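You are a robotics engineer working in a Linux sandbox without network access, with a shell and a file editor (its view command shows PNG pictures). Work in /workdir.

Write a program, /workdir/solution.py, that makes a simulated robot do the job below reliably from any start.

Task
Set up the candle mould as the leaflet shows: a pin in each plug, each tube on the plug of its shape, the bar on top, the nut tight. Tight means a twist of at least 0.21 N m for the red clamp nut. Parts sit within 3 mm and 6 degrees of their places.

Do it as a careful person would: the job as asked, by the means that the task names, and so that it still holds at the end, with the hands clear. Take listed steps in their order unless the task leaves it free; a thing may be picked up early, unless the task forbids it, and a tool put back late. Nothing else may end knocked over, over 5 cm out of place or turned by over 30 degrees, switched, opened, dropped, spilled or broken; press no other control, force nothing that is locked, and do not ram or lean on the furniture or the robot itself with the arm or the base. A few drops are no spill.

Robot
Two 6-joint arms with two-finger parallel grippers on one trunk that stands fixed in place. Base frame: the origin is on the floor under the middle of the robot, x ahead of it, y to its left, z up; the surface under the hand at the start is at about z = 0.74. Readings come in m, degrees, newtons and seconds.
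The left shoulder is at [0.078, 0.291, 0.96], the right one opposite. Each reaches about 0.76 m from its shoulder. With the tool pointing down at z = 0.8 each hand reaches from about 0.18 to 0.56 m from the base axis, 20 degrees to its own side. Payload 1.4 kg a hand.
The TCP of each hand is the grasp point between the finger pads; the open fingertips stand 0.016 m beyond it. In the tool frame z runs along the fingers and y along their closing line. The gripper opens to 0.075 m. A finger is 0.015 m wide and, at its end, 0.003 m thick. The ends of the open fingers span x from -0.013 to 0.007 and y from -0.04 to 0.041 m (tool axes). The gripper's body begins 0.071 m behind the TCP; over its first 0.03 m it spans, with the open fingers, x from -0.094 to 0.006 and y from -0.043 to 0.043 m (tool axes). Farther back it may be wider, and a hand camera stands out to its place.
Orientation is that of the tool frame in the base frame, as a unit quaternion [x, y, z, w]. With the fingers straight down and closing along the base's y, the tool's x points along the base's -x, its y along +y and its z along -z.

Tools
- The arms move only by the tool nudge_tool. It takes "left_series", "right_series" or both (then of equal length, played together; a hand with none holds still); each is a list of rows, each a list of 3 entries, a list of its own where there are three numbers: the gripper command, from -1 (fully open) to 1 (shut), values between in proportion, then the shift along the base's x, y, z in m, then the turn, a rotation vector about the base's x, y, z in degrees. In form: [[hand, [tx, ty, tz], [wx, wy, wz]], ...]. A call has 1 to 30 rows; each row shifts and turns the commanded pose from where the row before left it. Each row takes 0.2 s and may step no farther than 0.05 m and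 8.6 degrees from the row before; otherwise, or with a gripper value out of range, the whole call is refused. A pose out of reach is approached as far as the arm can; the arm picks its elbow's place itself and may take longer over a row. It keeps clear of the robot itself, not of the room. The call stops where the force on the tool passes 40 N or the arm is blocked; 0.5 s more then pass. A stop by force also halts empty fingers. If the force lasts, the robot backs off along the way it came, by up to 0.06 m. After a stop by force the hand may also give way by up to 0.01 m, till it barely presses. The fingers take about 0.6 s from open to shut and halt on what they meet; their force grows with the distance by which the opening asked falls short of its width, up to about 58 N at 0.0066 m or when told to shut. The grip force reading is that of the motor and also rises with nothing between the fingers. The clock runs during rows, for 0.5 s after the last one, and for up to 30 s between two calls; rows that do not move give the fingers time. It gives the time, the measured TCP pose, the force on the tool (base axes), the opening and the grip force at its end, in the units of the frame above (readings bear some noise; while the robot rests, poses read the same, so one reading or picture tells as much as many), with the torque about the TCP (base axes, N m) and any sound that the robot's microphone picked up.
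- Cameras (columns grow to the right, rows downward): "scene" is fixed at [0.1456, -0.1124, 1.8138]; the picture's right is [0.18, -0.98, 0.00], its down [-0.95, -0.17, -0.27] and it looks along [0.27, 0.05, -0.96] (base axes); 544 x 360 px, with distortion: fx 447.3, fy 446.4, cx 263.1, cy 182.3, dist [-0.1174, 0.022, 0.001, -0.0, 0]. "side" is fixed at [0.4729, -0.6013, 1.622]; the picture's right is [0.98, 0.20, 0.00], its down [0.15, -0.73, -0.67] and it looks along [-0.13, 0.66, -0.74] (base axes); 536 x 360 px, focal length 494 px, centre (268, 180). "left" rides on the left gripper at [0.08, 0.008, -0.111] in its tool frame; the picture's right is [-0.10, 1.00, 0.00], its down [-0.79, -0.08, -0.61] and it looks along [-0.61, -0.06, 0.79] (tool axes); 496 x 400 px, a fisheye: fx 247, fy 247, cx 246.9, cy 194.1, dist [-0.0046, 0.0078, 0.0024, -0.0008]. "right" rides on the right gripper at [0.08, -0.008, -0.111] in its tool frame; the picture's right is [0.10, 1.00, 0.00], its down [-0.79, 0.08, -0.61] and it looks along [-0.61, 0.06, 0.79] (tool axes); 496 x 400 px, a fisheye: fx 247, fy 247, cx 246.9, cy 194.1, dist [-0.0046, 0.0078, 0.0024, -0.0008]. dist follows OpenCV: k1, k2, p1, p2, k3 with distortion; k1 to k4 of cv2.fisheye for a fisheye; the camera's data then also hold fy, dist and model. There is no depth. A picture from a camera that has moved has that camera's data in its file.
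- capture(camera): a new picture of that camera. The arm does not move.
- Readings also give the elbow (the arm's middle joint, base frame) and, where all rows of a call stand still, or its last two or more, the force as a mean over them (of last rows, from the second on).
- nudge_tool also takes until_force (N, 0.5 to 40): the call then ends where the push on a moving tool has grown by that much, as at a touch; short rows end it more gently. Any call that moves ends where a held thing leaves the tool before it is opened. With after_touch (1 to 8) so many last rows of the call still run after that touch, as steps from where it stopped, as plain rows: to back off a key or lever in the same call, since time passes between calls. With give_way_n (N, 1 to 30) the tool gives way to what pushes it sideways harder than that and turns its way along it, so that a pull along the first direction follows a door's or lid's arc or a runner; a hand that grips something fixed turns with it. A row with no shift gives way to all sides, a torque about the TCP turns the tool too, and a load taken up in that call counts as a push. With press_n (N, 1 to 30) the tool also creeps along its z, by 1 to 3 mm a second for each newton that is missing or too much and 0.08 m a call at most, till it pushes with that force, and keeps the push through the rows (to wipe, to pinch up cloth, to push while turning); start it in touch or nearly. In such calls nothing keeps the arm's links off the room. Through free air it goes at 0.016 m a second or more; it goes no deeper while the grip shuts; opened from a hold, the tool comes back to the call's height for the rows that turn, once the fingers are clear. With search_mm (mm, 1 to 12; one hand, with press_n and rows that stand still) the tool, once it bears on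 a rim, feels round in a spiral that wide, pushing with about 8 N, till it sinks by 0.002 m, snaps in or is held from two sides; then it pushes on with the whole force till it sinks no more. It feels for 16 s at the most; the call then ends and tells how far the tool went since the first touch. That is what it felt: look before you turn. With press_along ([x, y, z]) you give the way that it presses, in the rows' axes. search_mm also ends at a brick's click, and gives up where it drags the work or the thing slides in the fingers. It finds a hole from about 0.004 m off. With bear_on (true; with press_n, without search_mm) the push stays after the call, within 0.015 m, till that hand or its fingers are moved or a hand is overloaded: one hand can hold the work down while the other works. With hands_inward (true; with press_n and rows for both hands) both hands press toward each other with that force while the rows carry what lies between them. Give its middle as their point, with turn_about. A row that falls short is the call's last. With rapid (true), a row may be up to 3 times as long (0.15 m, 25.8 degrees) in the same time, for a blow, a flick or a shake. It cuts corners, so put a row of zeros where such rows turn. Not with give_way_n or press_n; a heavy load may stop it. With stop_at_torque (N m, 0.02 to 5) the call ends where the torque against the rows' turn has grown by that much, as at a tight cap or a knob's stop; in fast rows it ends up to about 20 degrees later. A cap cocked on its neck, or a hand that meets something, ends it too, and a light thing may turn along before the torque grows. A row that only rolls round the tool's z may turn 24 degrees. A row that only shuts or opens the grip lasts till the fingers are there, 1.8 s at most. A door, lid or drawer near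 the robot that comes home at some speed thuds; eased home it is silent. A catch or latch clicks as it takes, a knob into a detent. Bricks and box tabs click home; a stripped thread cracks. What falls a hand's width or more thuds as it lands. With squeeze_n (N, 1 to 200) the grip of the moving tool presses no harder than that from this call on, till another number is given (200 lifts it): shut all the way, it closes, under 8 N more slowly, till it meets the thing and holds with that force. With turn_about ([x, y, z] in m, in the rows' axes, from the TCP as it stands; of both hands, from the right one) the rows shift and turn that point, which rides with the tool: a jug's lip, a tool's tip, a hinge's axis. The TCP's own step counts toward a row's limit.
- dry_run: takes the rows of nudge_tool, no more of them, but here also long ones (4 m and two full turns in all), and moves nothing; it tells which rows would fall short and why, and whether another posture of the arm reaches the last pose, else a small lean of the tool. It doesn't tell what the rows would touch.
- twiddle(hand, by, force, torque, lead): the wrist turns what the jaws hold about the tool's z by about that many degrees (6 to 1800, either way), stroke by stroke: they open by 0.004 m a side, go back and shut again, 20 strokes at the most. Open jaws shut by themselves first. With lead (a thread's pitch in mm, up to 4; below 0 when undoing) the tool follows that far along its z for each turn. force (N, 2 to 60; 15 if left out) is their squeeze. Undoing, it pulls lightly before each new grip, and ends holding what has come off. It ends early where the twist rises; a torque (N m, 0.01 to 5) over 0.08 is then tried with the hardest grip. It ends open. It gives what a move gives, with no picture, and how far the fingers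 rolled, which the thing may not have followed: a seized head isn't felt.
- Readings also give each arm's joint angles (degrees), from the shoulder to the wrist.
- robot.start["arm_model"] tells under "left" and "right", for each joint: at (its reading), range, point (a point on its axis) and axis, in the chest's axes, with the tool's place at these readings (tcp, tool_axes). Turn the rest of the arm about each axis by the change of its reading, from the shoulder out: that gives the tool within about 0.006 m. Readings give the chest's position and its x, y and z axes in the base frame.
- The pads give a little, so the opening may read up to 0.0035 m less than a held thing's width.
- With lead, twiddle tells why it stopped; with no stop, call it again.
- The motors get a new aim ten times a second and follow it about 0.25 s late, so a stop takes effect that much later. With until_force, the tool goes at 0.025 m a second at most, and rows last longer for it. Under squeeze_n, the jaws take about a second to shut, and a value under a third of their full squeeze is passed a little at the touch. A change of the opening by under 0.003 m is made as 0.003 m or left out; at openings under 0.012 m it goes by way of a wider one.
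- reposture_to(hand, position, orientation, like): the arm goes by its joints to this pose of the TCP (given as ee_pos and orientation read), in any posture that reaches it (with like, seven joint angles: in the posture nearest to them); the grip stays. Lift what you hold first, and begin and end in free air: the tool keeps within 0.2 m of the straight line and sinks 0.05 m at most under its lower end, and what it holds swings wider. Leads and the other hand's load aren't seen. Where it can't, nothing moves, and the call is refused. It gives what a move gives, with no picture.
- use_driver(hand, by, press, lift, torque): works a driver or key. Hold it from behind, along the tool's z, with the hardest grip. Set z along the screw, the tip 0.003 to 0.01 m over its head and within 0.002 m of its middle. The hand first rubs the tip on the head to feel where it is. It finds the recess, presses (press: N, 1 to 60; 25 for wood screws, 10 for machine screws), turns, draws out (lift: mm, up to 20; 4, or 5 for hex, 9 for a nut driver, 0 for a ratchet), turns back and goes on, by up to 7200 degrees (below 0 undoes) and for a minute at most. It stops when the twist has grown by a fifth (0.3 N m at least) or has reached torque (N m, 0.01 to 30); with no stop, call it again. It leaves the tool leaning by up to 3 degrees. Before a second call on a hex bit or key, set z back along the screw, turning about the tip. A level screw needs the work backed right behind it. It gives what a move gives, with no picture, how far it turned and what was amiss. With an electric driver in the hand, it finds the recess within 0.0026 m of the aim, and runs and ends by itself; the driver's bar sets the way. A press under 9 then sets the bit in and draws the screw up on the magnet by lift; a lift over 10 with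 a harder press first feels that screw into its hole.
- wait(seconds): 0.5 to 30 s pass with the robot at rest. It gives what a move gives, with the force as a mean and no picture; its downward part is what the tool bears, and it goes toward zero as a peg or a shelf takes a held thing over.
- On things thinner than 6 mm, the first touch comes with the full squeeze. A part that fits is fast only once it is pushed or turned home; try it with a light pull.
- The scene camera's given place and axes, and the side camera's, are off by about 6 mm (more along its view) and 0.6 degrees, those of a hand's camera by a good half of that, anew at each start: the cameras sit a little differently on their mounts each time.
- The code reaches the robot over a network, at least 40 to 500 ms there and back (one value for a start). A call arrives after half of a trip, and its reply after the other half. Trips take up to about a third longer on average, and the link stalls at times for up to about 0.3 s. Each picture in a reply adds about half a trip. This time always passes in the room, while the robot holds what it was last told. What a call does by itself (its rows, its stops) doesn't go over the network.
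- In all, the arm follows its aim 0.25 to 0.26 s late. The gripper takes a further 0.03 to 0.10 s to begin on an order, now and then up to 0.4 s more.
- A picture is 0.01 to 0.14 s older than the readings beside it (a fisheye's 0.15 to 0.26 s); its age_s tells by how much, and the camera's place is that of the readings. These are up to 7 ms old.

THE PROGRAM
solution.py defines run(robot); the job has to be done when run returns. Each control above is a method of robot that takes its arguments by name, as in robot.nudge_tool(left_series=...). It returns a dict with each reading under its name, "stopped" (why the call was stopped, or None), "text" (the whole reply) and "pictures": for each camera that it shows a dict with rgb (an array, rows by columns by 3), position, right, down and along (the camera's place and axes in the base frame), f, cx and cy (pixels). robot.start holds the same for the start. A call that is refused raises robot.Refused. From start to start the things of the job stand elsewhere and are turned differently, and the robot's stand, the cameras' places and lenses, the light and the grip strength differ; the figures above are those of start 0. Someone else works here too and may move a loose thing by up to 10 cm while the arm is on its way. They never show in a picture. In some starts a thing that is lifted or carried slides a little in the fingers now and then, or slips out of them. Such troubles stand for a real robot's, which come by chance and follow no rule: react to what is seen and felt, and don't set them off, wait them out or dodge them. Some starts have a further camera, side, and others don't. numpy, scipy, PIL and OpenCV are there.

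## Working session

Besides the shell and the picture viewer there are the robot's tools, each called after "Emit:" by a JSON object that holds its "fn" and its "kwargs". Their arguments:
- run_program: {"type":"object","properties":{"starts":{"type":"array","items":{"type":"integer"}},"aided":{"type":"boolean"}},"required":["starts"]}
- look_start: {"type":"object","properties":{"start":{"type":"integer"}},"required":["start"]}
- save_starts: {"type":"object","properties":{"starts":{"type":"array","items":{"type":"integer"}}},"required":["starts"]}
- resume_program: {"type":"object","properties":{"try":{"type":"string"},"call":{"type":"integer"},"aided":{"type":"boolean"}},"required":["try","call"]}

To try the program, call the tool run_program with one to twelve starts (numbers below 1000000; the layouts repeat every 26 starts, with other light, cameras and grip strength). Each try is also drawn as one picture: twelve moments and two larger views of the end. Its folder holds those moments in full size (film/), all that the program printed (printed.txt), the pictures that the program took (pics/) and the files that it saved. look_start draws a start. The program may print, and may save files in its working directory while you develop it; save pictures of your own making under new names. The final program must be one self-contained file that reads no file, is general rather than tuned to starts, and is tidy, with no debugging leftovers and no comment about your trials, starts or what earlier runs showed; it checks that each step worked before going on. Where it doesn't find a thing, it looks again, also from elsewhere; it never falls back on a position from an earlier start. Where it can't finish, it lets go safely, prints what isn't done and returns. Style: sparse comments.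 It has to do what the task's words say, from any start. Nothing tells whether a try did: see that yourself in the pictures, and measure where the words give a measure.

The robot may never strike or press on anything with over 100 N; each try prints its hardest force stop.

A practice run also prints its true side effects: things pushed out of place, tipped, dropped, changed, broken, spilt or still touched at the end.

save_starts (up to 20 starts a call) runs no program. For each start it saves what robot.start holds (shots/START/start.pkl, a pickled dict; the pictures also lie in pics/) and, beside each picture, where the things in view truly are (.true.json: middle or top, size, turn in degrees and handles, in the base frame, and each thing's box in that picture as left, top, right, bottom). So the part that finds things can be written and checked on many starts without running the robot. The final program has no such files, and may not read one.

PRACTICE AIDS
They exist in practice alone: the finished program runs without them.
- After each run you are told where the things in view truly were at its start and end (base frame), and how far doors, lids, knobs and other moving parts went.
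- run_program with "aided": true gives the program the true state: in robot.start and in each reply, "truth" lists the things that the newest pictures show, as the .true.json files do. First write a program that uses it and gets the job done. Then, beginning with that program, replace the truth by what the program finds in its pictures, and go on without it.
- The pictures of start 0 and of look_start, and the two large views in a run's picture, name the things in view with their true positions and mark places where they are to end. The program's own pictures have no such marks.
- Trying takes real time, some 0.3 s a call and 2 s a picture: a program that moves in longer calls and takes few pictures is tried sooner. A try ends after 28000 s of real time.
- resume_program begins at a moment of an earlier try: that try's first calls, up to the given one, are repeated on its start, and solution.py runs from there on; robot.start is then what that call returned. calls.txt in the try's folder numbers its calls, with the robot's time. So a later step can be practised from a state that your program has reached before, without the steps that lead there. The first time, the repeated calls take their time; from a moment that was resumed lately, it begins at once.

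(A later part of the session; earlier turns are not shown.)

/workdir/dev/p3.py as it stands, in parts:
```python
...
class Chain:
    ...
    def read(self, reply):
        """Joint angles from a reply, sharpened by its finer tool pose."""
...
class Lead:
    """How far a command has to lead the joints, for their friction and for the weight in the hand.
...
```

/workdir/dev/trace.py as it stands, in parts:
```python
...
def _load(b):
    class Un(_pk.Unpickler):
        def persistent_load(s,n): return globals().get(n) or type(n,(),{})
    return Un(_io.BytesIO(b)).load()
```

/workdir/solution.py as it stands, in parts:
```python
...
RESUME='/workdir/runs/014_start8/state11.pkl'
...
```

```bash
cd /workdir/dev; cat p5.py; cat trace.py; cat build.sh; cat lib.py; cat show.py
```

```text
# ---------------------------------------------------------------- the job

class Bench:
    """The map of the kit, and the looks and moves that keep it up to date."""

    def __init__(self, robot):
        self.robot, self.hands = robot, [Hand(robot, side) for side in ('left', 'right')]
        self.base, self.leaflet, self.block, self.bar, self.nut = Base(), Leaflet(), Block(), Bar(), Nut()
        self.pins, self.tubes = [Pin() for _ in range(4)], make_tubes()
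        self.parts = [self.base, self.leaflet, self.block, self.bar, self.nut] + self.pins + self.tubes
        self.active, self.scene_gains, self.scene_fix = None, 1.0, np.eye(4)

    def things(self, *excepted):
        excepted += tuple(hand.load for hand in self.hands)
        return [part for part in self.parts if part.T is not None and part not in excepted]

    def scene(self):
        view = View(self.robot.capture(camera='scene')['pictures']['scene'], self.scene_gains)
        view.T = self.scene_fix @ view.T
        return view.without(shell for hand in self.hands for shell in hand.shell())

    def unhidden(self, view, part, T):
        """The view without what stands in front of the part."""
        reach = norm(T[:2, 3] - view.eye[:2])
        shells = [shell for thing in self.things(part, self.leaflet, self.base, self.block) for shell in thing.shell()
                  if norm(thing.T[:2, 3] - view.eye[:2]) < reach or thing.seat is not None]
        return view.without(shells + self.loads())

    def loads(self):
        shells = []
        for hand in self.hands:
            if hand.load is not None:
                hand.load.T = hand.T @ hand.hold
                shells += hand.load.shell()
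        return shells

    def open_table(self, P):
        x, y, _ = np.moveaxis(apply(inv(self.base.T), P), -1, 0)
        on_leaflet = apply(inv(levelled(self.leaflet.T)), P)
        return (((np.abs(x) > 0.14) | (np.abs(y) > 0.045))
                & ((np.abs(on_leaflet[..., 0]) > 0.22) | (on_leaflet[..., 1] > 0)))

    def locate(self, view, part, middle, radius):
        """The part's pose on the table, if the view shows it within radius of middle."""
        best = part.sure, None
        for score, T in detect(view, part, middle, radius, self.open_table, 3):
            if score > 0.3:
                fit = search(self.unhidden(view, part, T), part, T, spread((3, 3, 1), (0.3, 0.3, 4)), 600, 2)
                best = max(best, ((score + fit.quality) / 2, fit.T), key=lambda option: option[0])
        return best[1]

    def move_base(self, T):
        self.base.T = T
        for part in self.parts:
            if part.seat is not None:
                part.T = T @ part.seat

    def move_block(self, T):
        if self.block.T is not None and np.cos(yaw_of(T) - yaw_of(self.block.T)) < 0:
            T = T @ flat(0, 0, np.pi, 0)
        self.block.T = T
        for pin, x in zip(self.pins, Block.HOLES):
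            if pin.in_block:
                pin.T = T @ pose((x, 0, Block.HOLE_FLOOR))

    def survey(self):
        view, base = self.scene(), self.base
        score, T = detect(view, base, (0.5, 0.0), 0.3, count=1)[0]
        fit = max((search(view, base, T @ flat(0, 0, yaw, 0), spread((3, 3, 6), (0.3, 0.3, 1.5)))
                   for yaw in (0, np.pi)), key=lambda fit: fit.support)
        if (score + fit.quality) / 2 < base.sure:
            raise Trouble('the base was not found')
        base.T = fit.T
        self.scene_gains, self.scene_fix = base.gains(view), levelled(fit.T) @ inv(fit.T)
        base.T = levelled(fit.T)
        view = self.scene()
        usual = base.T @ pose((0, -0.135, 0.005), rot(0, Leaflet.LEAN))
        fit = search(view, self.leaflet, usual, spread((20, 15, 1), (1, 0.2, 5), base.T[:3, :3]), 6000)
        self.leaflet.T = fit.T if fit.quality > 0.45 else usual
        for part in self.tubes + [self.block, self.bar, self.nut]:
            self.note(part, self.locate(view, part, base.T[:2, 3], 0.42))

    def note(self, part, T):
        if T is None:
            raise Trouble('the %s was not found' % part.name)
        if part is self.block:
            self.move_block(T)
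        else:
            part.T = T

    def park(self, hand):
        out = np.sign(hand.chain.root[1])
        self.travel(hand, hand.joints(pose((0.23, 0.5 * out, 1.07), tool_axes(rad(50) * out, rad(25)))))
        self.active = None

    def engage(self, hand):
        if self.active not in (None, hand):
            self.park(self.active)
        self.active = hand

    def travel(self, hand, q, room=0.025):
        if not hand.follow(route(hand, q, self.things(), room)):
            raise Trouble('the %s arm was stopped on its way' % hand.side)

    def calibrate(self, hand):
        self.engage(hand)
        hand.set_gap(Fingers.OPEN)
        base, views, sightings = self.base, [], []
        for q in viewpoints(hand, base, self.things()):
            self.travel(hand, q, 0.04)
            views.append((hand.look(), hand.links))
        hand.find_fingers([view for view, _ in views])
        for view, q in views:
            view.T = hand.tool(q) @ hand.mount
            T = detect(view, base, base.T[:2, 3], 0.05, count=1)[0][1]
            T = T @ flat(0, 0, np.pi * (np.cos(yaw_of(T) - yaw_of(base.T)) < 0), 0)
            fit = search(view, base, T, spread(3, 1.5) if len(sightings) > 1 else spread(6, 3))
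            fit = Fit(view, base, fit.T, spread(10, 5))
            if fit.quality > 0.45:
                sightings.append((q, view.T, fit))
                misfit = hand.calibrate(sightings, base.T)
        if len(sightings) < 4 or np.median(misfit) > 4:
            raise Trouble('the %s arm could not be calibrated' % hand.side)
        hand.gains = base.gains(view)

    def see_base(self, view):
        low, T = self.unhidden(view, self.base, self.base.T), levelled(self.base.T)
        cov = spread((2, 2, 0.8), (0.25, 0.25, 0.7))
        fit = Fit(low, self.base, T, cov)
        if fit.quality < 0.5 and fit.support > 25:
            fit = search(low, self.base, T, spread((6, 6, 0.8), (0.25, 0.25, 2.5)))
        if fit.quality > 0.35:
            T, cov = fit.T, fit.cov + spread(0.2, 0.05)
        if any(tube.seat is not None for tube in self.tubes):
            fit = Fit(view.without(self.loads()), Crown(self.parts), T, cov)
            T = fit.T if fit.quality > 0.35 else T
        self.move_base(T)

    def see_load(self, hand, view, grasp, doubt=1.0):
        part, T = hand.load, hand.T
        prior = T @ hand.hold
        cov = hinged(spread(doubt * np.array((1.2, 0.5, 1.2)), doubt * np.array((0.6, 1.5, 0.6)), T[:3, :3]),
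                     apply(T, grasp.pinch) - prior[:3, 3])
        fit = search(view, part, prior, cov, 800, 2)
        if fit.quality < 0.25:
            raise Trouble('the %s is not in the fingers' % part.name)
        hand.hold = inv(T) @ fit.T


class Job(Bench):

    def choose(self, part, seat, rise):
        grasps = [best_grasp(hand, part, self.base.T @ seat, rise, self.things(part)) for hand in self.hands]
        return min(grasps, key=lambda grasp: grasp.cost + 0.6 * (grasp.hand is not self.active))

    def sight(self, hand, part):
        """Looks for a part that is about to be picked up."""
        view = hand.look()
        thing = self.block if getattr(part, 'in_block', False) else part
        self.note(thing, self.locate(view, thing, thing.T[:2, 3], 0.13))
        if thing is not part:
            part.sunk = self.block.height - Block.HOLE_FLOOR
            cov = hinged(spread(0.7, (1.2, 1.2, 0.1)), 0.009 * UP)
            part.T = search(view, part, part.T, cov, 800, 2).T

    def pick(self, part, seat, rise):
        for _ in range(4):
            grasp = self.choose(part, seat, rise)
            if grasp.cost == np.inf:
                raise Trouble('no grasp for the %s' % part.name)
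            hand, planned = grasp.hand, part.T
            self.engage(hand)
            hand.set_gap(grasp.width + 2 * part.slack)
            clear = part.height - apply(grasp.G, UP * Fingers.TIP)[2] + 0.012
            for lift in (max(clear + 0.015, 0.05), clear):
                above = shifted(part.T @ grasp.G, UP * lift)
                if lift > clear:
                    self.travel(hand, hand.joints(above))
                else:
                    hand.settle(above, 0.004)
                self.sight(hand, part)
                turn = yaw_of(inv(part.T) @ planned)
                if part.turns:
                    turn = np.round(turn * part.turns / (2 * np.pi)) * 2 * np.pi / part.turns
                part.T = part.T @ flat(0, 0, turn, 0)
                change = offset(part.T, planned)
                if norm(change[:3]) > 0.012 or abs(change[5]) > rad(10):
                    break
            else:
                break
        else:
            raise Trouble('the %s does not stay put' % part.name)
        T = part.T @ grasp.G
        hand.settle(shifted(T, UP * clear), 0.002, grasp.pinch)
        hand.settle(T, 0.0012, grasp.pinch, 0.008)
        miss = apply(inv(hand.T) @ T, grasp.pinch) - grasp.pinch
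        hand.set_gap(0, squeeze_n=part.squeeze)
        hand.load, hand.hold = part, pose(miss * (1, 0, 1)) @ inv(grasp.G)
        part.in_block, part.sunk = False, 0.0
        pass
        hand.line(shifted(hand.T, 0.03 * part.T[:3, 2]), 0.006, free=False)
        hand.line(shifted(hand.T, 0.02 * UP))
        self.see_load(hand, hand.look(), grasp)
        grasp.goal = inv(self.base.T) @ grasp.goal
        return grasp

    def over(self, grasp, height):
        """The tool's pose that holds its load at a height above the seat."""
        return self.base.T @ shifted(grasp.goal, UP * height) @ inv(grasp.hand.hold)

    def check(self, grasp):
        view = grasp.hand.look()
        self.see_load(grasp.hand, view, grasp)
        self.see_base(view)

    def aim(self, grasp, height, tolerance=0.0006):
        hand = grasp.hand
        hand.settle(self.over(grasp, height), tolerance, hand.hold[:3, 3], 0.008)

    def height(self, grasp):
        hand = grasp.hand
        return (inv(self.base.T) @ hand.T @ hand.hold)[2, 3] - grasp.goal[2, 3]

    def push(self, grasp, height, step=0.003):
        grasp.hand.line(self.over(grasp, height), step, grasp.hand.hold[:3, 3], free=False)
        return self.height(grasp)

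    def insert(self, grasp, entry, rise, final=-0.003):
        hand = grasp.hand
        self.travel(hand, hand.joints(self.over(grasp, rise)))
        self.check(grasp)
        for _ in range(5):
            self.aim(grasp, entry + 0.01, 0.003)
            self.check(grasp)
            self.aim(grasp, entry + 0.003, 0.0012)
            if self.push(grasp, entry - 0.007) < entry - 0.004:
                break
            self.check(grasp)
        else:
            raise Trouble('the %s does not go in' % hand.load.name)
        self.push(grasp, final)

    def release(self, grasp, rise):
        hand, part = grasp.hand, grasp.hand.load
        hand.follow([hand.links], free=False)
        hand.set_gap(max(grasp.width + 0.007, 0.014))
        hand.load, part.seat = None, grasp.goal
        self.move_base(self.base.T)
        hand.line(shifted(hand.T, UP * rise), 0.008)
        self.see_base(hand.look())

    def set_pin(self, k):
        pin = min((pin for pin in self.pins if pin.in_block), key=lambda pin: pin.T[0, 3])
        depth = 0.016
        grasp = self.pick(pin, pose((Base.SEATS[k], 0, Base.PLUG_TOP - depth)), depth + 0.03)
        self.insert(grasp, depth, depth + 0.03)
        self.release(grasp, 0.06)

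    def set_tube(self, k):
        grasp = self.pick(self.tubes[k], pose((Base.SEATS[k], 0, Base.PLATE)), 0.105)
        self.insert(grasp, 0.016, 0.105)
        self.base.covered[k] = True
        self.release(grasp, 0.065)

    def wiggle(self, grasp, low, degrees):
        hand, t = grasp.hand, np.linspace(0, 1, 25)[1:]
        height = self.height(grasp)
        path = [self.base.T @ flat(0.0015 * np.sin(4 * np.pi * s), 0, rad(degrees) * np.sin(6 * np.pi * s), height + (low - height) * min(1, 0.4 + s))
                @ grasp.goal @ inv(hand.hold) for s in t]
        hand.follow(hand.joints(np.array(path)), free=False)
        return self.height(grasp)

    def set_bar(self):
        grasp = self.pick(self.bar, pose((0, 0, Base.PLATE + 0.07)), 0.045)
        hand = grasp.hand
        self.travel(hand, hand.joints(self.base.T @ pose((0, 0.025, 0.045)) @ grasp.goal @ inv(hand.hold)))
        self.check(grasp)
        self.aim(grasp, 0.034, 0.002)
        self.check(grasp)
        self.aim(grasp, 0.025, 0.001)
        self.push(grasp, 0.013)
        hand.look()
        for _ in range(3):
            self.wiggle(grasp, max(self.height(grasp) - 0.011, -0.004), 3)
            hand.look()
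            if self.push(grasp, max(self.height(grasp) - 0.01, -0.003)) < 0.002:
                break
        self.release(grasp, 0.05)

    def set_nut(self):
        self.grasp = grasp = self.pick(self.nut, pose((0, 0, Base.PLATE + 0.08)), 0.04)
        hand = grasp.hand
        self.travel(hand, hand.joints(self.over(grasp, 0.04)))
        self.check(grasp)
        self.aim(grasp, 0.022, 0.003)
        self.check(grasp)
        self.aim(grasp, 0.015, 0.001)
        self.check(grasp)

    def finish(self):
        pass

    def begin(self):
        for hand in self.hands:
            self.park(hand)
        self.survey()
        for hand in self.hands:
            self.calibrate(hand)

    def steps(self):
        return ([(self.begin,)] + [(self.set_pin, k) for k in (3, 2, 1, 0)] + [(self.set_tube, k) for k in (1, 2, 0, 3)]
                + [(self.set_bar,), (self.set_nut,), (self.finish,)])


# ======== dev harness
import pickle as _pk, traceback as _tb, os as _os, glob as _glob, time as _time
np.set_printoptions(precision=1,suppress=True,linewidth=220)
U=np.repeat([1e3,57.3],3)
WATCH=globals().get('WATCH',())
class Rec:
    def __init__(s,robot):
        s._r=robot; s.start=robot.start; s.Refused=robot.Refused; s.log=[('start',{},robot.start)]; s.n=0; s.t=0; s.fits=[]
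    def __getattr__(s,n):
        if n.startswith('_'): raise AttributeError(n)
        f=getattr(s._r,n)
        def g(**k):
            r=f(**k); s.n+=1; s.t=r.get('time',s.t)
            s.log.append((n,k,r))
            if n=='capture' and WATCH: P('      truth',[(t['name'][-4:],t['centre'],t['yaw'],t['tilt']) for t in r.get('truth',[]) if any(w in t['name'] for w in WATCH)])
            if r.get('stopped') or 'out of reach' in r.get('text',''): P('STOP',r.get('stopped'),'|',[l for l in r['text'].split('\n') if not l.startswith(('left','right','chest','time','truth'))][:3])
            for l in r.get('text','').split('\n'):
                if 'sound' in l or 'hear' in l: P('SOUND',l[:150])
            return r
        return g
    def __getstate__(s): return {}
R=None
_F=open('trace.txt','w')
def P(*a):
    print('[%d %.0fs]'%(R.n,R.t),*a,file=_F,flush=True)
    if str(a[0]).startswith(('DONE','STOP','!')): print('[%d %.0fs]'%(R.n,R.t),*a)
def _wrap(cls,name,after):
    f=getattr(cls,name)
    def g(s,*a,**k):
        r=f(s,*a,**k); after(s,r,*a,**k); return r
    setattr(cls,name,g)
_search=search; _Fit=Fit; _depth=[0]
def _shot(view,part,T,txt):
    try:
        uv=view.project(apply(T,visible_edges(view,part,T)[:,:3])); R.fits.append((R.n,getattr(part,'name','fingers'),uv.astype(np.float32),txt))
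    except Exception: pass
def search(view,part,prior,*a,**k):
    _depth[0]+=1; f=_search(view,part,prior,*a,**k); _depth[0]-=1; _logfit(view,part,prior,f); return f
def _logfit(view,part,prior,f):
    n=getattr(part,'name','fingers'); _shot(view,part,f.T,'%s %.2f'%(n[:6],f.quality)); P('    fit',n,'q %.2f sup %.0f'%(f.quality,f.support),offset(f.T,prior)*U)
class Fit(_Fit):
    def __init__(s,view,part,prior,*a,**k):
        _Fit.__init__(s,view,part,prior,*a,**k)
        if not _depth[0]: _logfit(view,part,prior,s)
def _true(name):
    for n,k,r in R.log[::-1]:
        if n=='capture': return [t for t in r.get('truth',[]) if name in t['name']]
def _rel(job,g):
    h=g.hand; return offset(inv(job.base.T)@h.T@h.hold,g.goal)*U
_wrap(Hand,'settle',lambda s,r,T,tol=0,point=np.zeros(3),*a,**k:P('  settled',tol))
_wrap(Hand,'line',lambda s,r,T,step=0,point=np.zeros(3),*a,**k:P('   line',r,offset(s.T@pose(point),T@pose(point))*U))
_wrap(Hand,'set_gap',lambda s,r,g,**k:P('  gap %.1f -> %.1f force %s'%(g*1e3,s.gap*1e3,s.reply[s.side+'_grip_force'])))
_wrap(Hand,'calibrate',lambda s,r,*a:P('  cal',r,np.degrees(s.errors[:6])))
_wrap(Job,'choose',lambda s,g,part,*a:P('choose',part.name,'cost %.1f'%g.cost,g.hand and g.hand.side,'tilt %.0f'%np.degrees(np.arccos(-g.G[2,2])) if g.hand else ''))
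_wrap(Job,'check',lambda s,r,g:P(' check',_rel(s,g),'gap',g.hand.gap,'hold',offset(g.hand.hold@pose(apply(g.G,g.pinch)),inv(g.G)@pose(apply(g.G,g.pinch)))*U))
_wrap(Job,'push',lambda s,r,g,h,*a,**k:P(' push to %.1f'%(h*1e3),_rel(s,g),'F',g.hand.reply[g.hand.side+'_ft_force']))
_wrap(Job,'wiggle',lambda s,r,g,h,*a,**k:P(' wiggle to %.1f'%(h*1e3),_rel(s,g),'F',g.hand.reply[g.hand.side+'_ft_force']))
def run(robot):
    global R
    R=Rec(robot); first=0
    try:
        if RESUME:
            d=_pk.load(open(RESUME,'rb')); first,R.n=d['step'],d['n']; job=Job.__new__(Job); job.__dict__=_load(d['job'])
        else: job=Job(R)
        for i,(f,*a) in enumerate(job.steps()):
            if i<first: continue
            P('==== step',i,f.__name__,a); _pk.dump(dict(step=i,n=R.n,job=_dump(job.__dict__)),open('state%d.pkl'%i,'wb'))
            f(*a)
        P('DONE')
    except Exception: print(_tb.format_exc()[-500:])
    finally:
        for n,k,r in R.log:
            for p in r.get('pictures',{}).values(): p['rgb']=cv2.imencode('.png',p['rgb'])[1]
        _pk.dump((R.log,R.fits),open('log.pkl','wb'))
import io as _io, types as _ty
def _dump(o):
    class Pk(_pk.Pickler):
        def persistent_id(s,x):
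            if x is R: return 'R'
            if isinstance(x,(type,_ty.FunctionType)) and globals().get(x.__name__) is x: return x.__name__
    b=_io.BytesIO(); Pk(b).dump(o); return b.getvalue()
def _load(b):
    class Un(_pk.Unpickler):
        def persistent_load(s,n): return globals().get(n) or type(n,(),{})
    return Un(_io.BytesIO(b)).load()
#!/bin/bash
# build.sh final | dev [state.pkl] [extra.py]
cd /workdir/dev
if [ "$1" = final ]; then cat p[0-9].py > ../solution.py
else { cat p[0-9].py; echo; echo "RESUME='$2'"; [ -n "$3" ] && cat $3; cat trace.py; } > ../solution.py; fi
python3 -c "import ast;ast.parse(open('/workdir/solution.py').read())" && wc -l ../solution.py
import os,glob,json,pickle,time,sys
for _f in sorted(glob.glob('/workdir/dev/p[0-9].py')): exec(compile(open(_f).read(),_f,'exec'))
np.set_printoptions(precision=3,suppress=True,linewidth=200)
def load(path):
    p=json.load(open(path+'.json')); p['rgb']=cv2.imread(path+'.png')[...,::-1].copy(); return p
def truth(s):
    th={}
    for f in glob.glob(f'/workdir/shots/{s}/pics/*.true.json'):
        for t in json.load(open(f))['things']: th[(t['name'],tuple(t['centre']))]=t
    return list(th.values())
def draw(v,uvs,scale=2,crop=None,text='',gamma=1):
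    im=np.ascontiguousarray((255*(v.image[...,::-1].clip(0,255)/255)**gamma).astype(np.uint8))
    im=cv2.resize(im,None,fx=scale,fy=scale,interpolation=cv2.INTER_CUBIC)
    for uv,c in uvs:
        for u in np.reshape(uv,(-1,2)):
            if np.all(np.abs(u)<2000): cv2.circle(im,tuple(np.round(((u+.5)*scale-.5)*16).astype(int)),14,c,-1,cv2.LINE_AA,4)
    if crop is not None:
        x,y,w,h=[int(a*scale) for a in crop]; im=cv2.copyMakeBorder(im,h,h,w,w,cv2.BORDER_CONSTANT); x=int(np.clip(x,0,im.shape[1]-2*w)); y=int(np.clip(y,0,im.shape[0]-2*h)); im=im[y+h-h//2:y+2*h-h//2,x+w-w//2:x+2*w-w//2].copy()
    for k,t in enumerate(text.split('\n')): cv2.putText(im,t,(3,14+15*k),0,.45,(0,0,0),3); cv2.putText(im,t,(3,14+15*k),0,.45,(0,255,255),1)
    return im
def overlay(v,part,T): return v.project(apply(T,visible_edges(v,part,T)[:,:3]))
def sheet(ims,n,path='/tmp/a.png'):
    ims=list(ims)
    while len(ims)%n: ims.append(ims[0]*0)
    cv2.imwrite(path,np.vstack([np.hstack(ims[i:i+n]) for i in range(0,len(ims),n)]))
def state(path):
    import io
    class Un(pickle.Unpickler):
        def persistent_load(s,n): return globals().get(n) or (None if n=="R" else type(n,(),{}))
    job=Job.__new__(Job); job.__dict__=Un(io.BytesIO(pickle.load(open(path,'rb'))['job'])).load(); return job
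"""show.py RUN calls... [-z zoom] [-p part to centre on] [-n cols] [-w window px] [-r raw]"""
from lib import *
import argparse
def loadlog(run):
    d=sorted(glob.glob(f'/workdir/runs/{run}*'))[0]; log,fits=pickle.load(open(d+'/log.pkl','rb'))
    for n,k,r in log:
        for p in r.get('pictures',{}).values():
            if p['rgb'].ndim<3: p['rgb']=cv2.imdecode(p['rgb'],1)
    return log,fits
if __name__=='__main__':
    ap=argparse.ArgumentParser(); ap.add_argument('run'); ap.add_argument('calls',type=int,nargs='*'); ap.add_argument('-z',type=float,default=1.3); ap.add_argument('-p'); ap.add_argument('-n',type=int,default=3); ap.add_argument('-w',type=int,default=110); ap.add_argument('-r',action='store_true'); ap.add_argument('-o',type=int,default=0); ap.add_argument('-g',type=float,default=.75)
    a=ap.parse_args(); log,fits=loadlog(a.run); ims=[]
    for c in a.calls:
        i=c-a.o
        while log[i][0]!='capture': i-=1
        v=View(list(log[i][2]['pictures'].values())[0]); F={}
        for n,name,uv,txt in fits:
            if n==i+a.o and (name not in F or float(txt[-4:])>=float(F[name][1][-4:])): F[name]=(uv,txt)
        crop=None
        if a.p:
            u=[uv for name,(uv,_) in F.items() if a.p==name or (a.p in name and a.p not in F)]; crop=(*(np.mean(u[0],0) if u and len(u[0]) else (247,170)),a.w,a.w)
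        im=draw(v,[] if a.r else [(uv,col) for (uv,_),col in zip(F.values(),[(0,255,0),(0,255,255),(255,255,0),(255,0,255)]*3)],a.z,crop,f'{i+a.o} '+' '.join(t for _,t in F.values()),a.g)
        ims.append(im)
    H,W=max(i.shape[0] for i in ims),max(i.shape[1] for i in ims)
    sheet([cv2.copyMakeBorder(i,0,H-i.shape[0],0,W-i.shape[1],0) for i in ims],a.n)
```

```bash
cd /workdir/dev; cat x_bar.py x_nut.py x_nut2.py x_nut3.py t4.py t1.py
```

```text
WATCH=('wick bar','wick pin')
Bar.best_tilt=-15
def wiggle(self, grasp, push_x, yaw0):
    hand, t = grasp.hand, np.linspace(0, 1, 30)[1:]
    T = hand.T @ hand.hold
    R = self.base.T[:3,:3]
    G = self.base.T @ grasp.goal
    path=[]
    for s in t:
        B = pose(T[:3,3], rot(2, yaw0 + rad(4)*np.sin(4*np.pi*s)) @ G[:3,:3])
        path.append(hand.pushing(B @ inv(hand.hold), hand.hold[:3,3], R @ (push_x*min(1,3*s),0,-3)))
    hand.follow(path, free=False)
    return self.height(grasp)
Job.wiggle=lambda s,g,h,y: wiggle(s,g,h,y)
def set_bar(self):
    grasp = self.pick(self.bar, pose((0, 0, Base.PLATE + 0.07)), 0.045)
    hand = grasp.hand
    self.travel(hand, hand.joints(self.base.T @ pose((0, 0.025, 0.045)) @ grasp.goal @ inv(hand.hold)))
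    self.check(grasp)
    hand.settle(self.base.T @ pose((0, 0.022, 0.03)) @ grasp.goal @ inv(hand.hold),0.002)
    self.check(grasp)
    self.aim(grasp, 0.028, 0.002)
    self.aim(grasp, 0.025, 0.001)
    hand.look()
    h=self.push(grasp, 0.013)
    hand.look()
    for f in (2.5,-2.5,3.5,-3.5,4.5,-4.5):
        if h<0.016: break
        h=self.wiggle(grasp,f,0)
        hand.look()
    if h>=0.016: raise Trouble('bar stuck')
    self.push(grasp, 0.004)
    self.push(grasp, -0.004)
    hand.look()
    self.release(grasp, 0.05)
Job.set_bar=set_bar
_steps=Job.steps
Job.steps=lambda s:_steps(s)[:10]+[(s.finish,)]
WATCH=('nut','wick bar','base')
Nut.sweep=6; Nut.best_tilt=15
def spin(self, grasp, a0, a1, height, press, **opt):
    hand=grasp.hand
    n=int(abs(a1-a0)/7)+2
    path=[hand.pushing(self.base.T @ flat(0,0,rad(a),height) @ grasp.goal @ inv(hand.hold), hand.hold[:3,3], (0,0,-press)) for a in np.linspace(a0,a1,n)[1:]]
    ok=hand.follow(path+path[-1:], free=False, **opt)
    P('  spin',a0,a1,ok,_rel(self,grasp),'F',hand.reply[hand.side+'_ft_force'],'T',hand.reply[hand.side+'_wrist_torque'])
def set_nut(self):
    self.grasp = grasp = self.pick(self.nut, pose((0, 0, Base.PLATE + 0.08)), 0.04)
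    hand = grasp.hand
    hand.hold=pose(hand.hold[:3,3],inv(grasp.G)[:3,:3])
    self.travel(hand, hand.joints(self.over(grasp, 0.04)))
    self.see_base(hand.look())
    self.aim(grasp, 0.022, 0.003)
    self.see_base(hand.look())
    self.aim(grasp, 0.015, 0.001)
    hand.look()
    self.push(grasp,0.004)
    hand.look()
    h=self.height(grasp)
    spin(self,grasp,0,-90,h,3)
    hand.look()
    h=self.height(grasp)
    spin(self,grasp,-90,-90,h,-3)
    hand.look()
Job.set_nut=set_nut
WATCH=('nut','wick bar','base')
def spin(self, grasp, a0, a1, height, press, step=8, **opt):
    hand=grasp.hand
    n=int(abs(a1-a0)/step)+2
    path=[hand.pushing(self.base.T @ flat(0,0,rad(a),height) @ grasp.goal @ inv(hand.hold), hand.hold[:3,3], (0,0,-press)) for a in np.linspace(a0,a1,n)[1:]]
    ok=hand.follow(path+path[-1:]*2, free=False, **opt)
    P('  spin',a0,a1,ok,_rel(self,grasp),'F',hand.reply[hand.side+'_ft_force'],'T',hand.reply[hand.side+'_wrist_torque'], 'lead',np.degrees(hand.chain.ik(hand.aim)-hand.q))
def finish(self):
    grasp=self.grasp; hand=grasp.hand
    h=0.0075
    for k in range(34):
        hand.set_gap(0.04)
        spin(self,grasp,-90,0,max(h,0),0,7.5)
        hand.set_gap(0,squeeze_n=8)
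        spin(self,grasp,0,-90,max(h,0),0,7.5)
        hand.look()
        z=_true('nut')[0]['centre'][2]; h=z-0.8475
        if k==0: P(hand.reply['text'])
        if abs(hand.reply[hand.side+'_wrist_torque'][2])>0.3: break
Job.finish=finish
WATCH=('nut','wick bar','base')
def spin(self, grasp, a0, a1, height, press, step=8, **opt):
    hand=grasp.hand
    n=int(abs(a1-a0)/step)+2
    path=[hand.pushing(self.base.T @ flat(0,0,rad(a),height) @ grasp.goal @ inv(hand.hold), hand.hold[:3,3], (0,0,-press)) for a in np.linspace(a0,a1,n)[1:]]
    ok=hand.follow(path+path[-1:]*2, free=False, **opt)
    lead=hand.chain.ik(hand.aim)-hand.q
    P('  spin',a0,a1,ok,_rel(self,grasp),'F',hand.reply[hand.side+'_ft_force'],'T',hand.reply[hand.side+'_wrist_torque'])
def finish(self):
    grasp=self.grasp; hand=grasp.hand
    for h in self.hands:
        h.lead=Lead(h.chain)
    hand.take(R.wait(seconds=0.5)); hand.aim=hand.chain.fk(hand.q+rad([0.1,0.8,-0.4,0.4,1.,2.1])); hand.grip=1
    for rep in range(3):
        hand.follow([hand.links],free=False)
        hand.set_gap(0.04)
        spin(self,grasp,-90,0,0.001,0,7.5)
        hand.set_gap(0,squeeze_n=40)
        for a in range(0,-90,-10):
            spin(self,grasp,a,a-10,0.001,0,2.5)
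            hand.look()
Job.finish=finish
from lib import *
from multiprocessing import Pool
cv2.setNumThreads(1)
class R: pass
def one(s):
    r=R(); r.start=pickle.load(open(f'../shots/{s}/start.pkl','rb')); H=[Hand(r,k) for k in('left','right')]
    v=View(r.start['pictures']['scene']); th=truth(s); b=Base(); T=detect(v,b,(.52,.05),.22,count=1)[0][1]
    b.T=flat(T[0,3],T[1,3] if s!=21 else -.055,yaw_of(T)%np.pi); L=Leaflet(); L.T=b.T@pose((0,-.135,.005),rot(0,L.LEAN)); t0=time.time()
    tubes=make_tubes(); bar,nut,block=Bar(),Nut(),Block(); pins=[]
    for t in th:
        T=flat(*t['centre'][:2],rad(t['yaw']))
        for p in tubes+[bar,nut]:
            if p.name.split()[0] in t['name']: p.T=T
        if t['name']=='wick pin': p=Pin(); p.T=flat(*t['centre'][:2],0,.748); pins.append(p)
    c=np.array([p.T[:3,3] for p in pins]); d=np.linalg.svd(c-c.mean(0))[2][0]; block.T=flat(*c.mean(0)[:2],np.arctan2(d[1],d[0])); pins.sort(key=lambda p:p.T[0,3])
    things=[p for p in [b,L,block,bar,nut]+tubes+pins if p.T is not None]
    out=f'{s:2d} '
    for h in H:
        try: viewpoints(h,b,things)
        except Trouble as e: out+=str(e)
    for p,x,z,rise in [(p,x,.02,.04) for p,x in zip(pins,Base.SEATS)]+[(tubes[k],Base.SEATS[k],.0198,.105) for k in(1,2,0,3)]+[(bar,0,.09,.035),(nut,0,.105,.03)]:
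        if p.T is None: out+=' | ?'; continue
        g=min([best_grasp(h,p,b.T@pose((x,0,z)),rise,[o for o in things if o is not p]) for h in H],key=lambda g:g.cost)
        out+=' | %s%s %.1f %.0f'%(p.name[:2],g.hand.side[0].upper(),g.cost,np.degrees(np.arccos(-g.G[2,2]))); p.T=b.T@pose((x,0,z))
    return out+' %.0fs'%(time.time()-t0)
with Pool(2) as p:
    for r in p.imap(one,range(26)): print(r)
from lib import *
from multiprocessing import Pool
cv2.setNumThreads(1)
def one(s):
    pic=load(f'../shots/{s}/pics/000_scene'); v=View(pic); th=truth(s); out=[]; t0=time.time()
    b=Base(); b.T=detect(v,b,(.52,.05),.22,count=1)[0][1]; v=View(pic,b.gains(v))
    def allowed(P):
        L=apply(inv(b.T),P); return ((np.abs(L[...,0])>.14)|(np.abs(L[...,1])>.045))&(L[...,1]>-.17)
    for part,n in zip(make_tubes()+[Bar(),Nut(),Block()],['round','square','oval','hexagonal','wick bar','nut','wick pin']):
        c=[t['centre'] for t in th if n in t['name'] and 'block' not in t['name']]; c=np.mean(c,0) if c else None
        f=detect(v,part,b.T[:2,3],.42,allowed)
        d=[np.linalg.norm(T[:2,3]-c[:2]) for _,T in f] if c is not None else [0,1,1,1]
        q=[sc*.5+.5*search(v,part,T,spread([3,3,.5],[.2,.2,4]),600,2).quality for sc,T in f]
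        good=[sc for sc,e in zip(q,d) if e<.025]; bad=[sc for sc,e in zip(q,d) if e>=.025]
        out.append('%s %.2f/%.2f%s'%(n[-3:],max(good+[0]),max(bad),'!' if max(good+[0])<max(bad) else ' '))
    return f'{s:2d} '+' '.join(out)+' %.0fs'%(time.time()-t0)
with Pool(2) as p:
    for r in p.imap(one,range(26)): print(r)
```

View /workdir/start0/pics/000_scene.png

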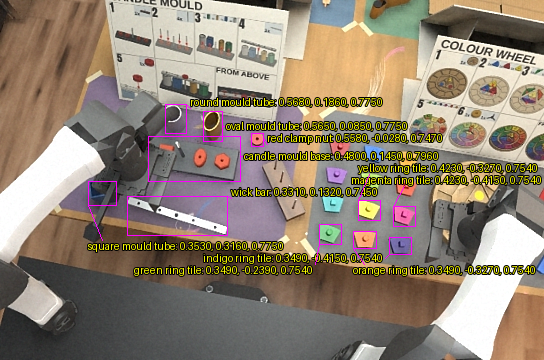

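```bash
cd /workdir/dev; python3 - <<'E'
s=open('trace.py').read()
s=s.replace("job.__dict__=_load(d['job'])\n","job.__dict__=_load(d['job'])\n        if RESUME:\n            for h in job.hands:\n                if 'friction' in h.__dict__: del h.friction; h.lead=Lead(h.chain)\n")
open('trace.py','w').write(s)
E
sed -n '/^def run/,/finally/p' trace.py; ./build.sh dev /workdir/runs/014_start8/state11.pkl x_nut3.py; ls ../runs; tail -5 ../runs/015_start8/trace.txt
```

```text
def run(robot):
    global R
    R=Rec(robot); first=0
    try:
        if RESUME:
            d=_pk.load(open(RESUME,'rb')); first,R.n=d['step'],d['n']; job=Job.__new__(Job); job.__dict__=_load(d['job'])
        if RESUME:
            for h in job.hands:
                if 'friction' in h.__dict__: del h.friction; h.lead=Lead(h.chain)
        else: job=Job(R)
        for i,(f,*a) in enumerate(job.steps()):
            if i<first: continue
            P('==== step',i,f.__name__,a); _pk.dump(dict(step=i,n=R.n,job=_dump(job.__dict__)),open('state%d.pkl'%i,'wb'))
            f(*a)
        P('DONE')
    except Exception: print(_tb.format_exc()[-500:])
    finally:
1552 ../solution.py
003_start4
004_start0
005_start0
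006_start0
006_start3
006_start4
007_start8
008_start0
008_start8
009_start0
010_start0
010_start2
010_start8
011_start8
012_start8
013_start8
014_start8
015_start8
016_start1
016_start3
017_start1
018_start8
[465 927s]   spin -90 0 True [-1.7  2.2 -5.9  0.5  0.7 -0.1] F [-6.7, -2.5, -1.2] T [-0.01, -0.04, -0.02] lead [-0.3  1.3 -1.4  0.9 -0.7 -0.4]
[466 929s]   gap 0.0 -> 31.2 force 6.6
[467 933s]   spin 0 -90 True [ -1.4   1.3  -5.9  -0.1   1.2 -88.1] F [-2.3, -2.8, 0.4] T [-0.03, 0.04, 0.31] lead [ 0.1  0.8 -0.4  0.4  1.   2.1]
[468 933s]       truth [(' bar', [0.479, -0.005, 0.835], -93.0, 0), (' nut', [0.48, -0.005, 0.847], 96.0, 0), ('base', [0.48, -0.005, 0.796], -90.0, 0)]
[468 933s] DONE
```

Emit:
{"fn": "resume_program", "kwargs": {"try": "015_start8", "call": 468, "aided": true}}

```text
start 8: the program ran to its end; ended at 1041 s after 67 calls; force stops 0; side effects: mould nut is still touched; picture: runs/019_start8/film.png
truly, at the start (base frame, m): wick pin middle [0.364, -0.192, 0.793], turned -102.0 degrees; wick pin middle [0.399, -0.199, 0.793], turned -102.0 degrees; wick pin middle [0.434, -0.207, 0.793], turned -102.0 degrees; wick pin middle [0.47, -0.214, 0.793], turned -102.0 degrees; round mould tube middle [0.432, 0.268, 0.775], turned 111.0 degrees; square mould tube middle [0.552, 0.245, 0.775], turned -58.0 degrees; oval mould tube middle [0.553, 0.171, 0.775], turned -105.0 degrees; hexagonal mould tube middle [0.351, 0.221, 0.775], turned -87.0 degrees; wick bar middle [0.352, 0.035, 0.745], turned -83.0 degrees; red clamp nut middle [0.541, -0.261, 0.747], turned 30.0 degrees; orange ring tile middle [0.349, -0.477, 0.754], turned -82.0 degrees; green ring tile middle [0.349, -0.389, 0.754], turned -98.0 degrees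; indigo ring tile middle [0.349, -0.565, 0.754], turned -82.0 degrees; yellow ring tile middle [0.423, -0.477, 0.754], turned -98.0 degrees; teal ring tile middle [0.423, -0.389, 0.754], turned -86.0 degrees; magenta ring tile middle [0.423, -0.565, 0.754], turned -98.0 degrees
truly, at the end (base frame, m): wick pin middle [0.469, -0.105, 0.805], turned -62.0 degrees; wick pin middle [0.473, -0.049, 0.805], turned -79.0 degrees; wick pin middle [0.48, 0.038, 0.805], turned -75.0 degrees; wick pin middle [0.483, 0.093, 0.805], turned -99.0 degrees; round mould tube middle [0.481, 0.094, 0.795], turned 20.0 degrees; square mould tube middle [0.479, 0.038, 0.795], turned -93.0 degrees; oval mould tube middle [0.474, -0.05, 0.795], turned -92.0 degrees; hexagonal mould tube middle [0.471, -0.106, 0.795], turned -94.0 degrees; wick bar middle [0.476, -0.006, 0.835], turned -96.0 degrees; red clamp nut middle [0.477, -0.006, 0.847], turned 67.0 degrees; candle mould base middle [0.477, -0.006, 0.796], turned -93.0 degrees; leaflet middle [0.709, 0.018, 0.873], turned -89.0 degrees; wick pin block middle [0.415, -0.203, 0.753], turned -103.0 degrees; violet ring tile middle [0.497, -0.389, 0.754], turned -90.0 degrees; teal ring tile middle [0.423, -0.389, 0.754], turned -86.0 degrees; red ring tile middle [0.571, -0.389, 0.754], turned -86.0 degrees
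[336 996s] STOP stopped in row 8 (right hand): the held thing left the tool; the commanded pose is now the measured one | ['stopped in row 8 (right hand): the held thing left the tool; the commanded pose is now the measured one']
[365 1041s] DONE
```

```bash
cd /workdir; cut -c1-190 runs/019_start8/trace.txt | sed 's/\[0.4[0-9]*, -0.00[0-9], 0.[0-9]*\]//g'
```

```text
[298 0s] ==== step 11 finish []
[301 937s]   gap 40.0 -> 39.9 force 0.0
[302 941s]   spin -90 0 True [ 0.8  2.2 -0.7  0.1  0.2  0.3] F [-8.1, -4.0, -1.5] T [-0.04, -0.05, -0.08]
[303 943s]   gap 0.0 -> 30.4 force 32.3
[304 946s]   spin 0 -10 True [ 0.8  0.8 -0.3 -1.  -0.  -6.4] F [6.5, 3.0, 0.1] T [-0.01, -0.05, 0.59]
[305 946s]       truth [(' bar', , -93.0, 0), (' nut', , 92.0, 0), ('base', , -90.0, 0)]
[306 949s]   spin -10 -20 True [ -1.5   0.6  -0.7  -0.8   0.6 -16.9] F [4.8, 1.5, -0.3] T [0.01, -0.16, 0.49]
[307 949s]       truth [(' bar', , -93.0, 0), (' nut', , 91.0, 0), ('base', , -90.0, 0)]
[308 952s]   spin -20 -30 True [  1.1  -0.1  -0.4  -0.3   0.2 -28.6] F [3.5, 2.2, 0.2] T [0.02, -0.05, 0.14]
[309 952s]       truth [(' bar', , -93.0, 0), (' nut', , 91.0, 0), ('base', , -90.0, 0)]
[310 955s]   spin -30 -40 True [  0.2  -0.   -0.3  -0.7   0.1 -37. ] F [5.4, 1.4, -0.8] T [0.02, 0.23, 0.53]
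[311 955s]       truth [(' bar', , -93.0, 0), (' nut', , 91.0, 0), ('base', , -90.0, 0)]
[312 958s]   spin -40 -50 True [  0.1  -0.3  -0.4  -1.1   0.1 -45.4] F [6.0, 1.7, 0.2] T [-0.05, 0.05, 0.79]
[313 958s]       truth [(' bar', , -93.0, 0), (' nut', , 83.0, 0), ('base', , -90.0, 0)]
[314 961s]   spin -50 -60 True [  0.4  -1.   -0.6  -1.4   0.2 -54.8] F [3.9, 0.5, -1.8] T [-0.11, 0.25, 0.88]
[315 961s]       truth [(' bar', , -93.0, 0), (' nut', , 78.0, 0), ('base', , -91.0, 0)]
[316 964s]   spin -60 -70 True [  1.    0.2  -0.4  -0.9   0.1 -64.9] F [-1.0, -2.0, -2.6] T [0.07, 0.17, 0.87]
[317 964s]       truth [(' bar', , -95.0, 0), (' nut', , 74.0, 0), ('base', , -92.0, 0)]
[318 967s]   spin -70 -80 True [  1.8  -2.6  -0.3  -0.7  -0.  -76.2] F [1.3, -0.7, 0.6] T [0.08, 0.17, 0.65]
[319 967s]       truth [(' bar', , -95.0, 0), (' nut', , 73.0, 0), ('base', , -92.0, 0)]
[320 970s]   spin -80 -90 True [  0.7  -6.4  -0.1  -1.1  -0.9 -88.9] F [-2.4, -3.8, 0.0] T [0.12, -0.02, 0.27]
[321 970s]       truth [(' bar', , -95.0, 0), (' nut', , 73.0, 0), ('base', , -92.0, 0)]
[323 973s]   gap 40.0 -> 39.9 force 0.1
[324 977s]   spin -90 0 True [ 1.5  0.1 -0.1  0.2  0.1  0.2] F [-7.7, -3.4, -1.0] T [-0.05, -0.04, -0.01]
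[325 979s]   gap 0.0 -> 30.0 force 33.4
[326 982s]   spin 0 -10 True [ 1.1  3.7 -0.2  0.5  0.  -7.9] F [5.0, 1.2, 1.2] T [0.19, -0.26, 0.28]
[327 982s]       truth [(' bar', , -95.0, 0), (' nut', , 73.0, 0), ('base', , -92.0, 0)]
[328 985s]   spin -10 -20 True [  0.9   2.4  -0.4  -0.6   0.  -15.8] F [5.6, 1.2, 0.6] T [-0.08, 0.07, 0.72]
[329 985s]       truth [(' bar', , -95.0, 0), (' nut', , 72.0, 0), ('base', , -92.0, 0)]
[330 988s]   spin -20 -30 True [  3.1   1.6  -0.4  -0.6  -0.2 -25.9] F [6.2, 1.2, 0.0] T [-0.09, 0.14, 0.7]
[331 988s]       truth [(' bar', , -95.0, 0), (' nut', , 72.0, 0), ('base', , -92.0, 0)]
[332 991s]   spin -30 -40 True [  6.   -1.3   0.2   0.   -1.  -38.3] F [6.2, 2.6, -0.4] T [0.01, 0.12, 0.18]
[333 991s]       truth [(' bar', , -95.0, 0), (' nut', , 71.0, 0), ('base', , -92.0, 0)]
[334 994s]   spin -40 -50 True [  7.7  -3.7   0.4  -0.8  -1.2 -47.4] F [5.7, 1.7, -2.2] T [-0.03, 0.06, 0.31]
[335 994s]       truth [(' bar', , -95.0, 0), (' nut', , 71.0, 0), ('base', , -92.0, 0)]
[336 996s] STOP stopped in row 8 (right hand): the held thing left the tool; the commanded pose is now the measured one | ['stopped in row 8 (right hand): the held thing left the tool; the c
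[336 996s]   spin -50 -60 False [ 14.2 -12.3   4.6  -1.7  -3.7 -58.4] F [5.9, 3.9, 1.1] T [-0.01, 0.06, 0.01]
[337 996s]       truth [(' bar', , -95.0, 0), (' nut', , 71.0, 0), ('base', , -92.0, 0)]
[338 999s]   spin -60 -70 True [ 11.5 -12.2   5.5  -0.8  -3.6 -69.7] F [5.0, 4.4, -1.0] T [0.09, -0.04, 0.03]
[339 999s]       truth [(' bar', , -95.0, 0), (' nut', , 71.0, 0), ('base', , -92.0, 0)]
[340 1002s]   spin -70 -80 True [ 10.4 -10.5   7.1  -0.5  -3.6 -80. ] F [-1.6, -2.8, -0.2] T [0.11, -0.01, 0.08]
[341 1002s]       truth [(' bar', , -95.0, 0), (' nut', , 71.0, 0), ('base', , -92.0, 0)]
[342 1005s]   spin -80 -90 True [  7.7  -6.    8.8   0.3  -2.9 -89.6] F [-3.2, -2.7, 0.1] T [0.06, -0.04, 0.06]
[343 1005s]       truth [(' bar', , -95.0, 0), (' nut', , 71.0, 0), ('base', , -92.0, 0)]
[345 1008s]   gap 40.0 -> 39.9 force 0.1
[346 1012s]   spin -90 0 True [-2.5  3.4 -1.1 -0.1  1.1 -0.2] F [-7.5, -3.5, -1.1] T [0.0, -0.02, -0.05]
[347 1014s]   gap 0.0 -> 30.0 force 33.1
[348 1017s]   spin 0 -10 True [-1.1  3.3 -0.8 -0.2  0.5 -9.2] F [6.7, 4.1, 0.5] T [-0.04, 0.06, 0.12]
[349 1017s]       truth [(' bar', , -95.0, 0), (' nut', , 71.0, 0), ('base', , -92.0, 0)]
[350 1020s]   spin -10 -20 True [ -0.5   2.7  -0.9  -1.1   0.3 -15.7] F [7.8, 1.9, 0.0] T [-0.02, 0.26, 0.83]
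[351 1020s]       truth [(' bar', , -95.0, 0), (' nut', , 71.0, 0), ('base', , -92.0, 0)]
[352 1023s]   spin -20 -30 True [ -2.5   3.   -1.1  -0.7   0.9 -26.1] F [5.2, 2.5, 0.8] T [-0.1, 0.03, 0.74]
[353 1023s]       truth [(' bar', , -95.0, 0), (' nut', , 70.0, 0), ('base', , -92.0, 0)]
[354 1026s]   spin -30 -40 True [ -4.7   4.6  -1.2  -0.3   1.6 -37.5] F [5.2, 2.1, 0.0] T [-0.02, 0.07, 0.51]
[355 1026s]       truth [(' bar', , -95.0, 0), (' nut', , 70.0, 0), ('base', , -92.0, 0)]
[356 1029s]   spin -40 -50 True [ -3.1   4.5  -1.1   0.4   0.9 -49. ] F [6.4, 2.5, 0.3] T [-0.02, 0.24, 0.18]
[357 1029s]       truth [(' bar', , -95.0, 0), (' nut', , 70.0, 0), ('base', , -92.0, 0)]
[358 1032s]   spin -50 -60 True [ -1.8   3.1  -0.9   0.2   0.8 -57.2] F [5.3, 2.4, 0.0] T [0.11, 0.2, 0.54]
[359 1032s]       truth [(' bar', , -95.0, 0), (' nut', , 69.0, 0), ('base', , -92.0, 0)]
[360 1035s]   spin -60 -70 True [ -1.3   2.7  -1.2  -0.4   0.9 -65. ] F [3.5, 0.2, -1.2] T [0.06, 0.17, 0.86]
[361 1035s]       truth [(' bar', , -95.0, 0), (' nut', , 68.0, 0), ('base', , -93.0, 0)]
[362 1038s]   spin -70 -80 True [ -2.3   4.8  -1.8  -0.2   1.4 -75.4] F [-2.0, -2.9, 0.3] T [-0.02, 0.06, 0.75]
[363 1038s]       truth [(' bar', , -95.0, 0), (' nut', , 68.0, 0), ('base', , -93.0, 0)]
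[364 1041s]   spin -80 -90 True [ -1.    2.   -0.9   0.2   0.6 -87.7] F [-2.6, -4.6, -0.8] T [0.11, 0.05, 0.43]
[365 1041s]       truth [(' bar', , -96.0, 0), (' nut', , 67.0, 0), ('base', , -93.0, 0)]
[365 1041s] DONE
```

```bash
cd /workdir; grep -v "gap\|spin -90" runs/015_start8/trace.txt | cut -c1-190 | sed 's/\[0.4[0-9]*, -0.00[0-9], /[/g' | tail -28; grep -c . runs/015_start8/trace.txt; grep "gap 0" runs/015_start8/trace.txt | awk '{print $6}' | tr '\n' ' '
```

```text
[417 821s] STOP stopped in row 11 (right hand): the held thing left the tool; the commanded pose is now the measured one | ['stopped in row 11 (right hand): the held thing left the tool; the
[417 821s]   spin 0 -90 False [ -1.8   1.7  -5.6   0.3   0.9 -71.5] F [-2.3, 0.2, 0.0] T [0.09, -0.02, 0.0] lead [ 0. -0. -0.  0.  0.  0.]
[418 821s]       truth [(' bar', [0.835], -93.0, 0), (' nut', [0.847], 105.0, 0), ('base', [0.796], -90.0, 0)]
[422 832s] STOP stopped in row 12 (right hand): the held thing left the tool; the commanded pose is now the measured one | ['stopped in row 12 (right hand): the held thing left the tool; the
[422 832s]   spin 0 -90 False [ -2.3   1.   -4.9  -0.1   1.3 -75.4] F [0.5, 0.1, 0.7] T [0.16, 0.0, -0.05] lead [ 0. -0. -0.  0.  0.  0.]
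[423 832s]       truth [(' bar', [0.835], -93.0, 0), (' nut', [0.847], 103.0, 0), ('base', [0.796], -90.0, 0)]
[427 843s]   spin 0 -90 True [ -1.5   2.5  -6.2   0.4   0.9 -88. ] F [-3.4, -4.7, 0.1] T [0.03, -0.01, 0.24] lead [ 0.2  1.2 -1.3  1.   1.4  2.2]
[428 843s]       truth [(' bar', [0.835], -93.0, 0), (' nut', [0.847], 101.0, 0), ('base', [0.796], -90.0, 0)]
[432 854s] STOP stopped in row 13 (right hand): the held thing left the tool; the commanded pose is now the measured one | ['stopped in row 13 (right hand): the held thing left the tool; the
[432 854s]   spin 0 -90 False [ -1.3   0.5  -5.6   0.    0.8 -84. ] F [-0.4, 0.2, 0.0] T [-0.05, 0.0, -0.03] lead [ 0. -0.  0. -0.  0. -0.]
[433 854s]       truth [(' bar', [0.835], -93.0, 0), (' nut', [0.847], 97.0, 0), ('base', [0.796], -90.0, 0)]
[437 865s] STOP stopped in row 13 (right hand): the held thing left the tool; the commanded pose is now the measured one | ['stopped in row 13 (right hand): the held thing left the tool; the
[437 865s]   spin 0 -90 False [ -1.1   0.6  -5.9   0.2   0.8 -85.4] F [-0.2, -0.2, -0.3] T [0.01, 0.03, 0.03] lead [-0.  0.  0.  0. -0. -0.]
[438 865s]       truth [(' bar', [0.835], -93.0, 0), (' nut', [0.847], 97.0, 0), ('base', [0.796], -90.0, 0)]
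[442 875s] STOP stopped in row 7 (right hand): the held thing left the tool; the commanded pose is now the measured one | ['stopped in row 7 (right hand): the held thing left the tool; the c
[442 875s]   spin 0 -90 False [ -1.    0.4  -5.5   0.2   0.8 -41.9] F [0.3, -1.1, -0.8] T [0.04, 0.13, 0.01] lead [-0. -0.  0. -0. -0. -0.]
[443 875s]       truth [(' bar', [0.835], -93.0, 0), (' nut', [0.847], 97.0, 0), ('base', [0.796], -90.0, 0)]
[447 887s]   spin 0 -90 True [ -1.3   1.6  -5.8  -0.2   0.9 -88.5] F [-1.9, -2.2, 1.2] T [-0.02, 0.03, 0.25] lead [ 0.1  1.1 -1.   0.9  0.7  1.8]
[448 887s]       truth [(' bar', [0.835], -93.0, 0), (' nut', [0.847], 97.0, 0), ('base', [0.796], -90.0, 0)]
[452 898s]   spin 0 -90 True [ -1.1   1.1  -5.8  -0.1   1.  -88.5] F [-3.9, -4.8, 0.6] T [0.13, -0.01, 0.28] lead [ 0.1  0.8 -0.5  0.5  0.9  1.8]
[453 898s]       truth [(' bar', [0.835], -93.0, 0), (' nut', [0.847], 97.0, 0), ('base', [0.796], -90.0, 0)]
[457 910s]   spin 0 -90 True [ -0.8  -0.1  -5.   -0.2   0.7 -88.4] F [-4.2, -4.7, 0.4] T [0.17, 0.01, 0.3] lead [ 0.2  0.9 -0.5  0.8  0.8  1.9]
[458 910s]       truth [(' bar', [0.835], -93.0, 0), (' nut', [0.847], 96.0, 0), ('base', [0.796], -90.0, 0)]
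[462 922s]   spin 0 -90 True [ -1.4   1.6  -5.2   0.1   1.1 -88.6] F [-1.6, -3.2, 0.4] T [0.08, 0.12, 0.26] lead [ 0.2  0.9 -0.5  0.4  0.9  1.7]
[463 922s]       truth [(' bar', [0.835], -93.0, 0), (' nut', [0.847], 96.0, 0), ('base', [0.796], -90.0, 0)]
[467 933s]   spin 0 -90 True [ -1.4   1.3  -5.9  -0.1   1.2 -88.1] F [-2.3, -2.8, 0.4] T [-0.03, 0.04, 0.31] lead [ 0.1  0.8 -0.4  0.4  1.   2.1]
[468 933s]       truth [(' bar', [0.835], -93.0, 0), (' nut', [0.847], 96.0, 0), ('base', [0.796], -90.0, 0)]
[468 933s] DONE
199
30.0 30.0 30.0 29.6 29.6 29.6 29.6 29.6 29.3 29.3 29.3 29.6 29.3 29.6 29.3 29.3 29.6 29.6 29.3 29.3 29.3 29.6 29.6 29.6 31.5 31.5 31.5 31.2 31.5 31.2 31.5 31.2 31.2 31.2 
```

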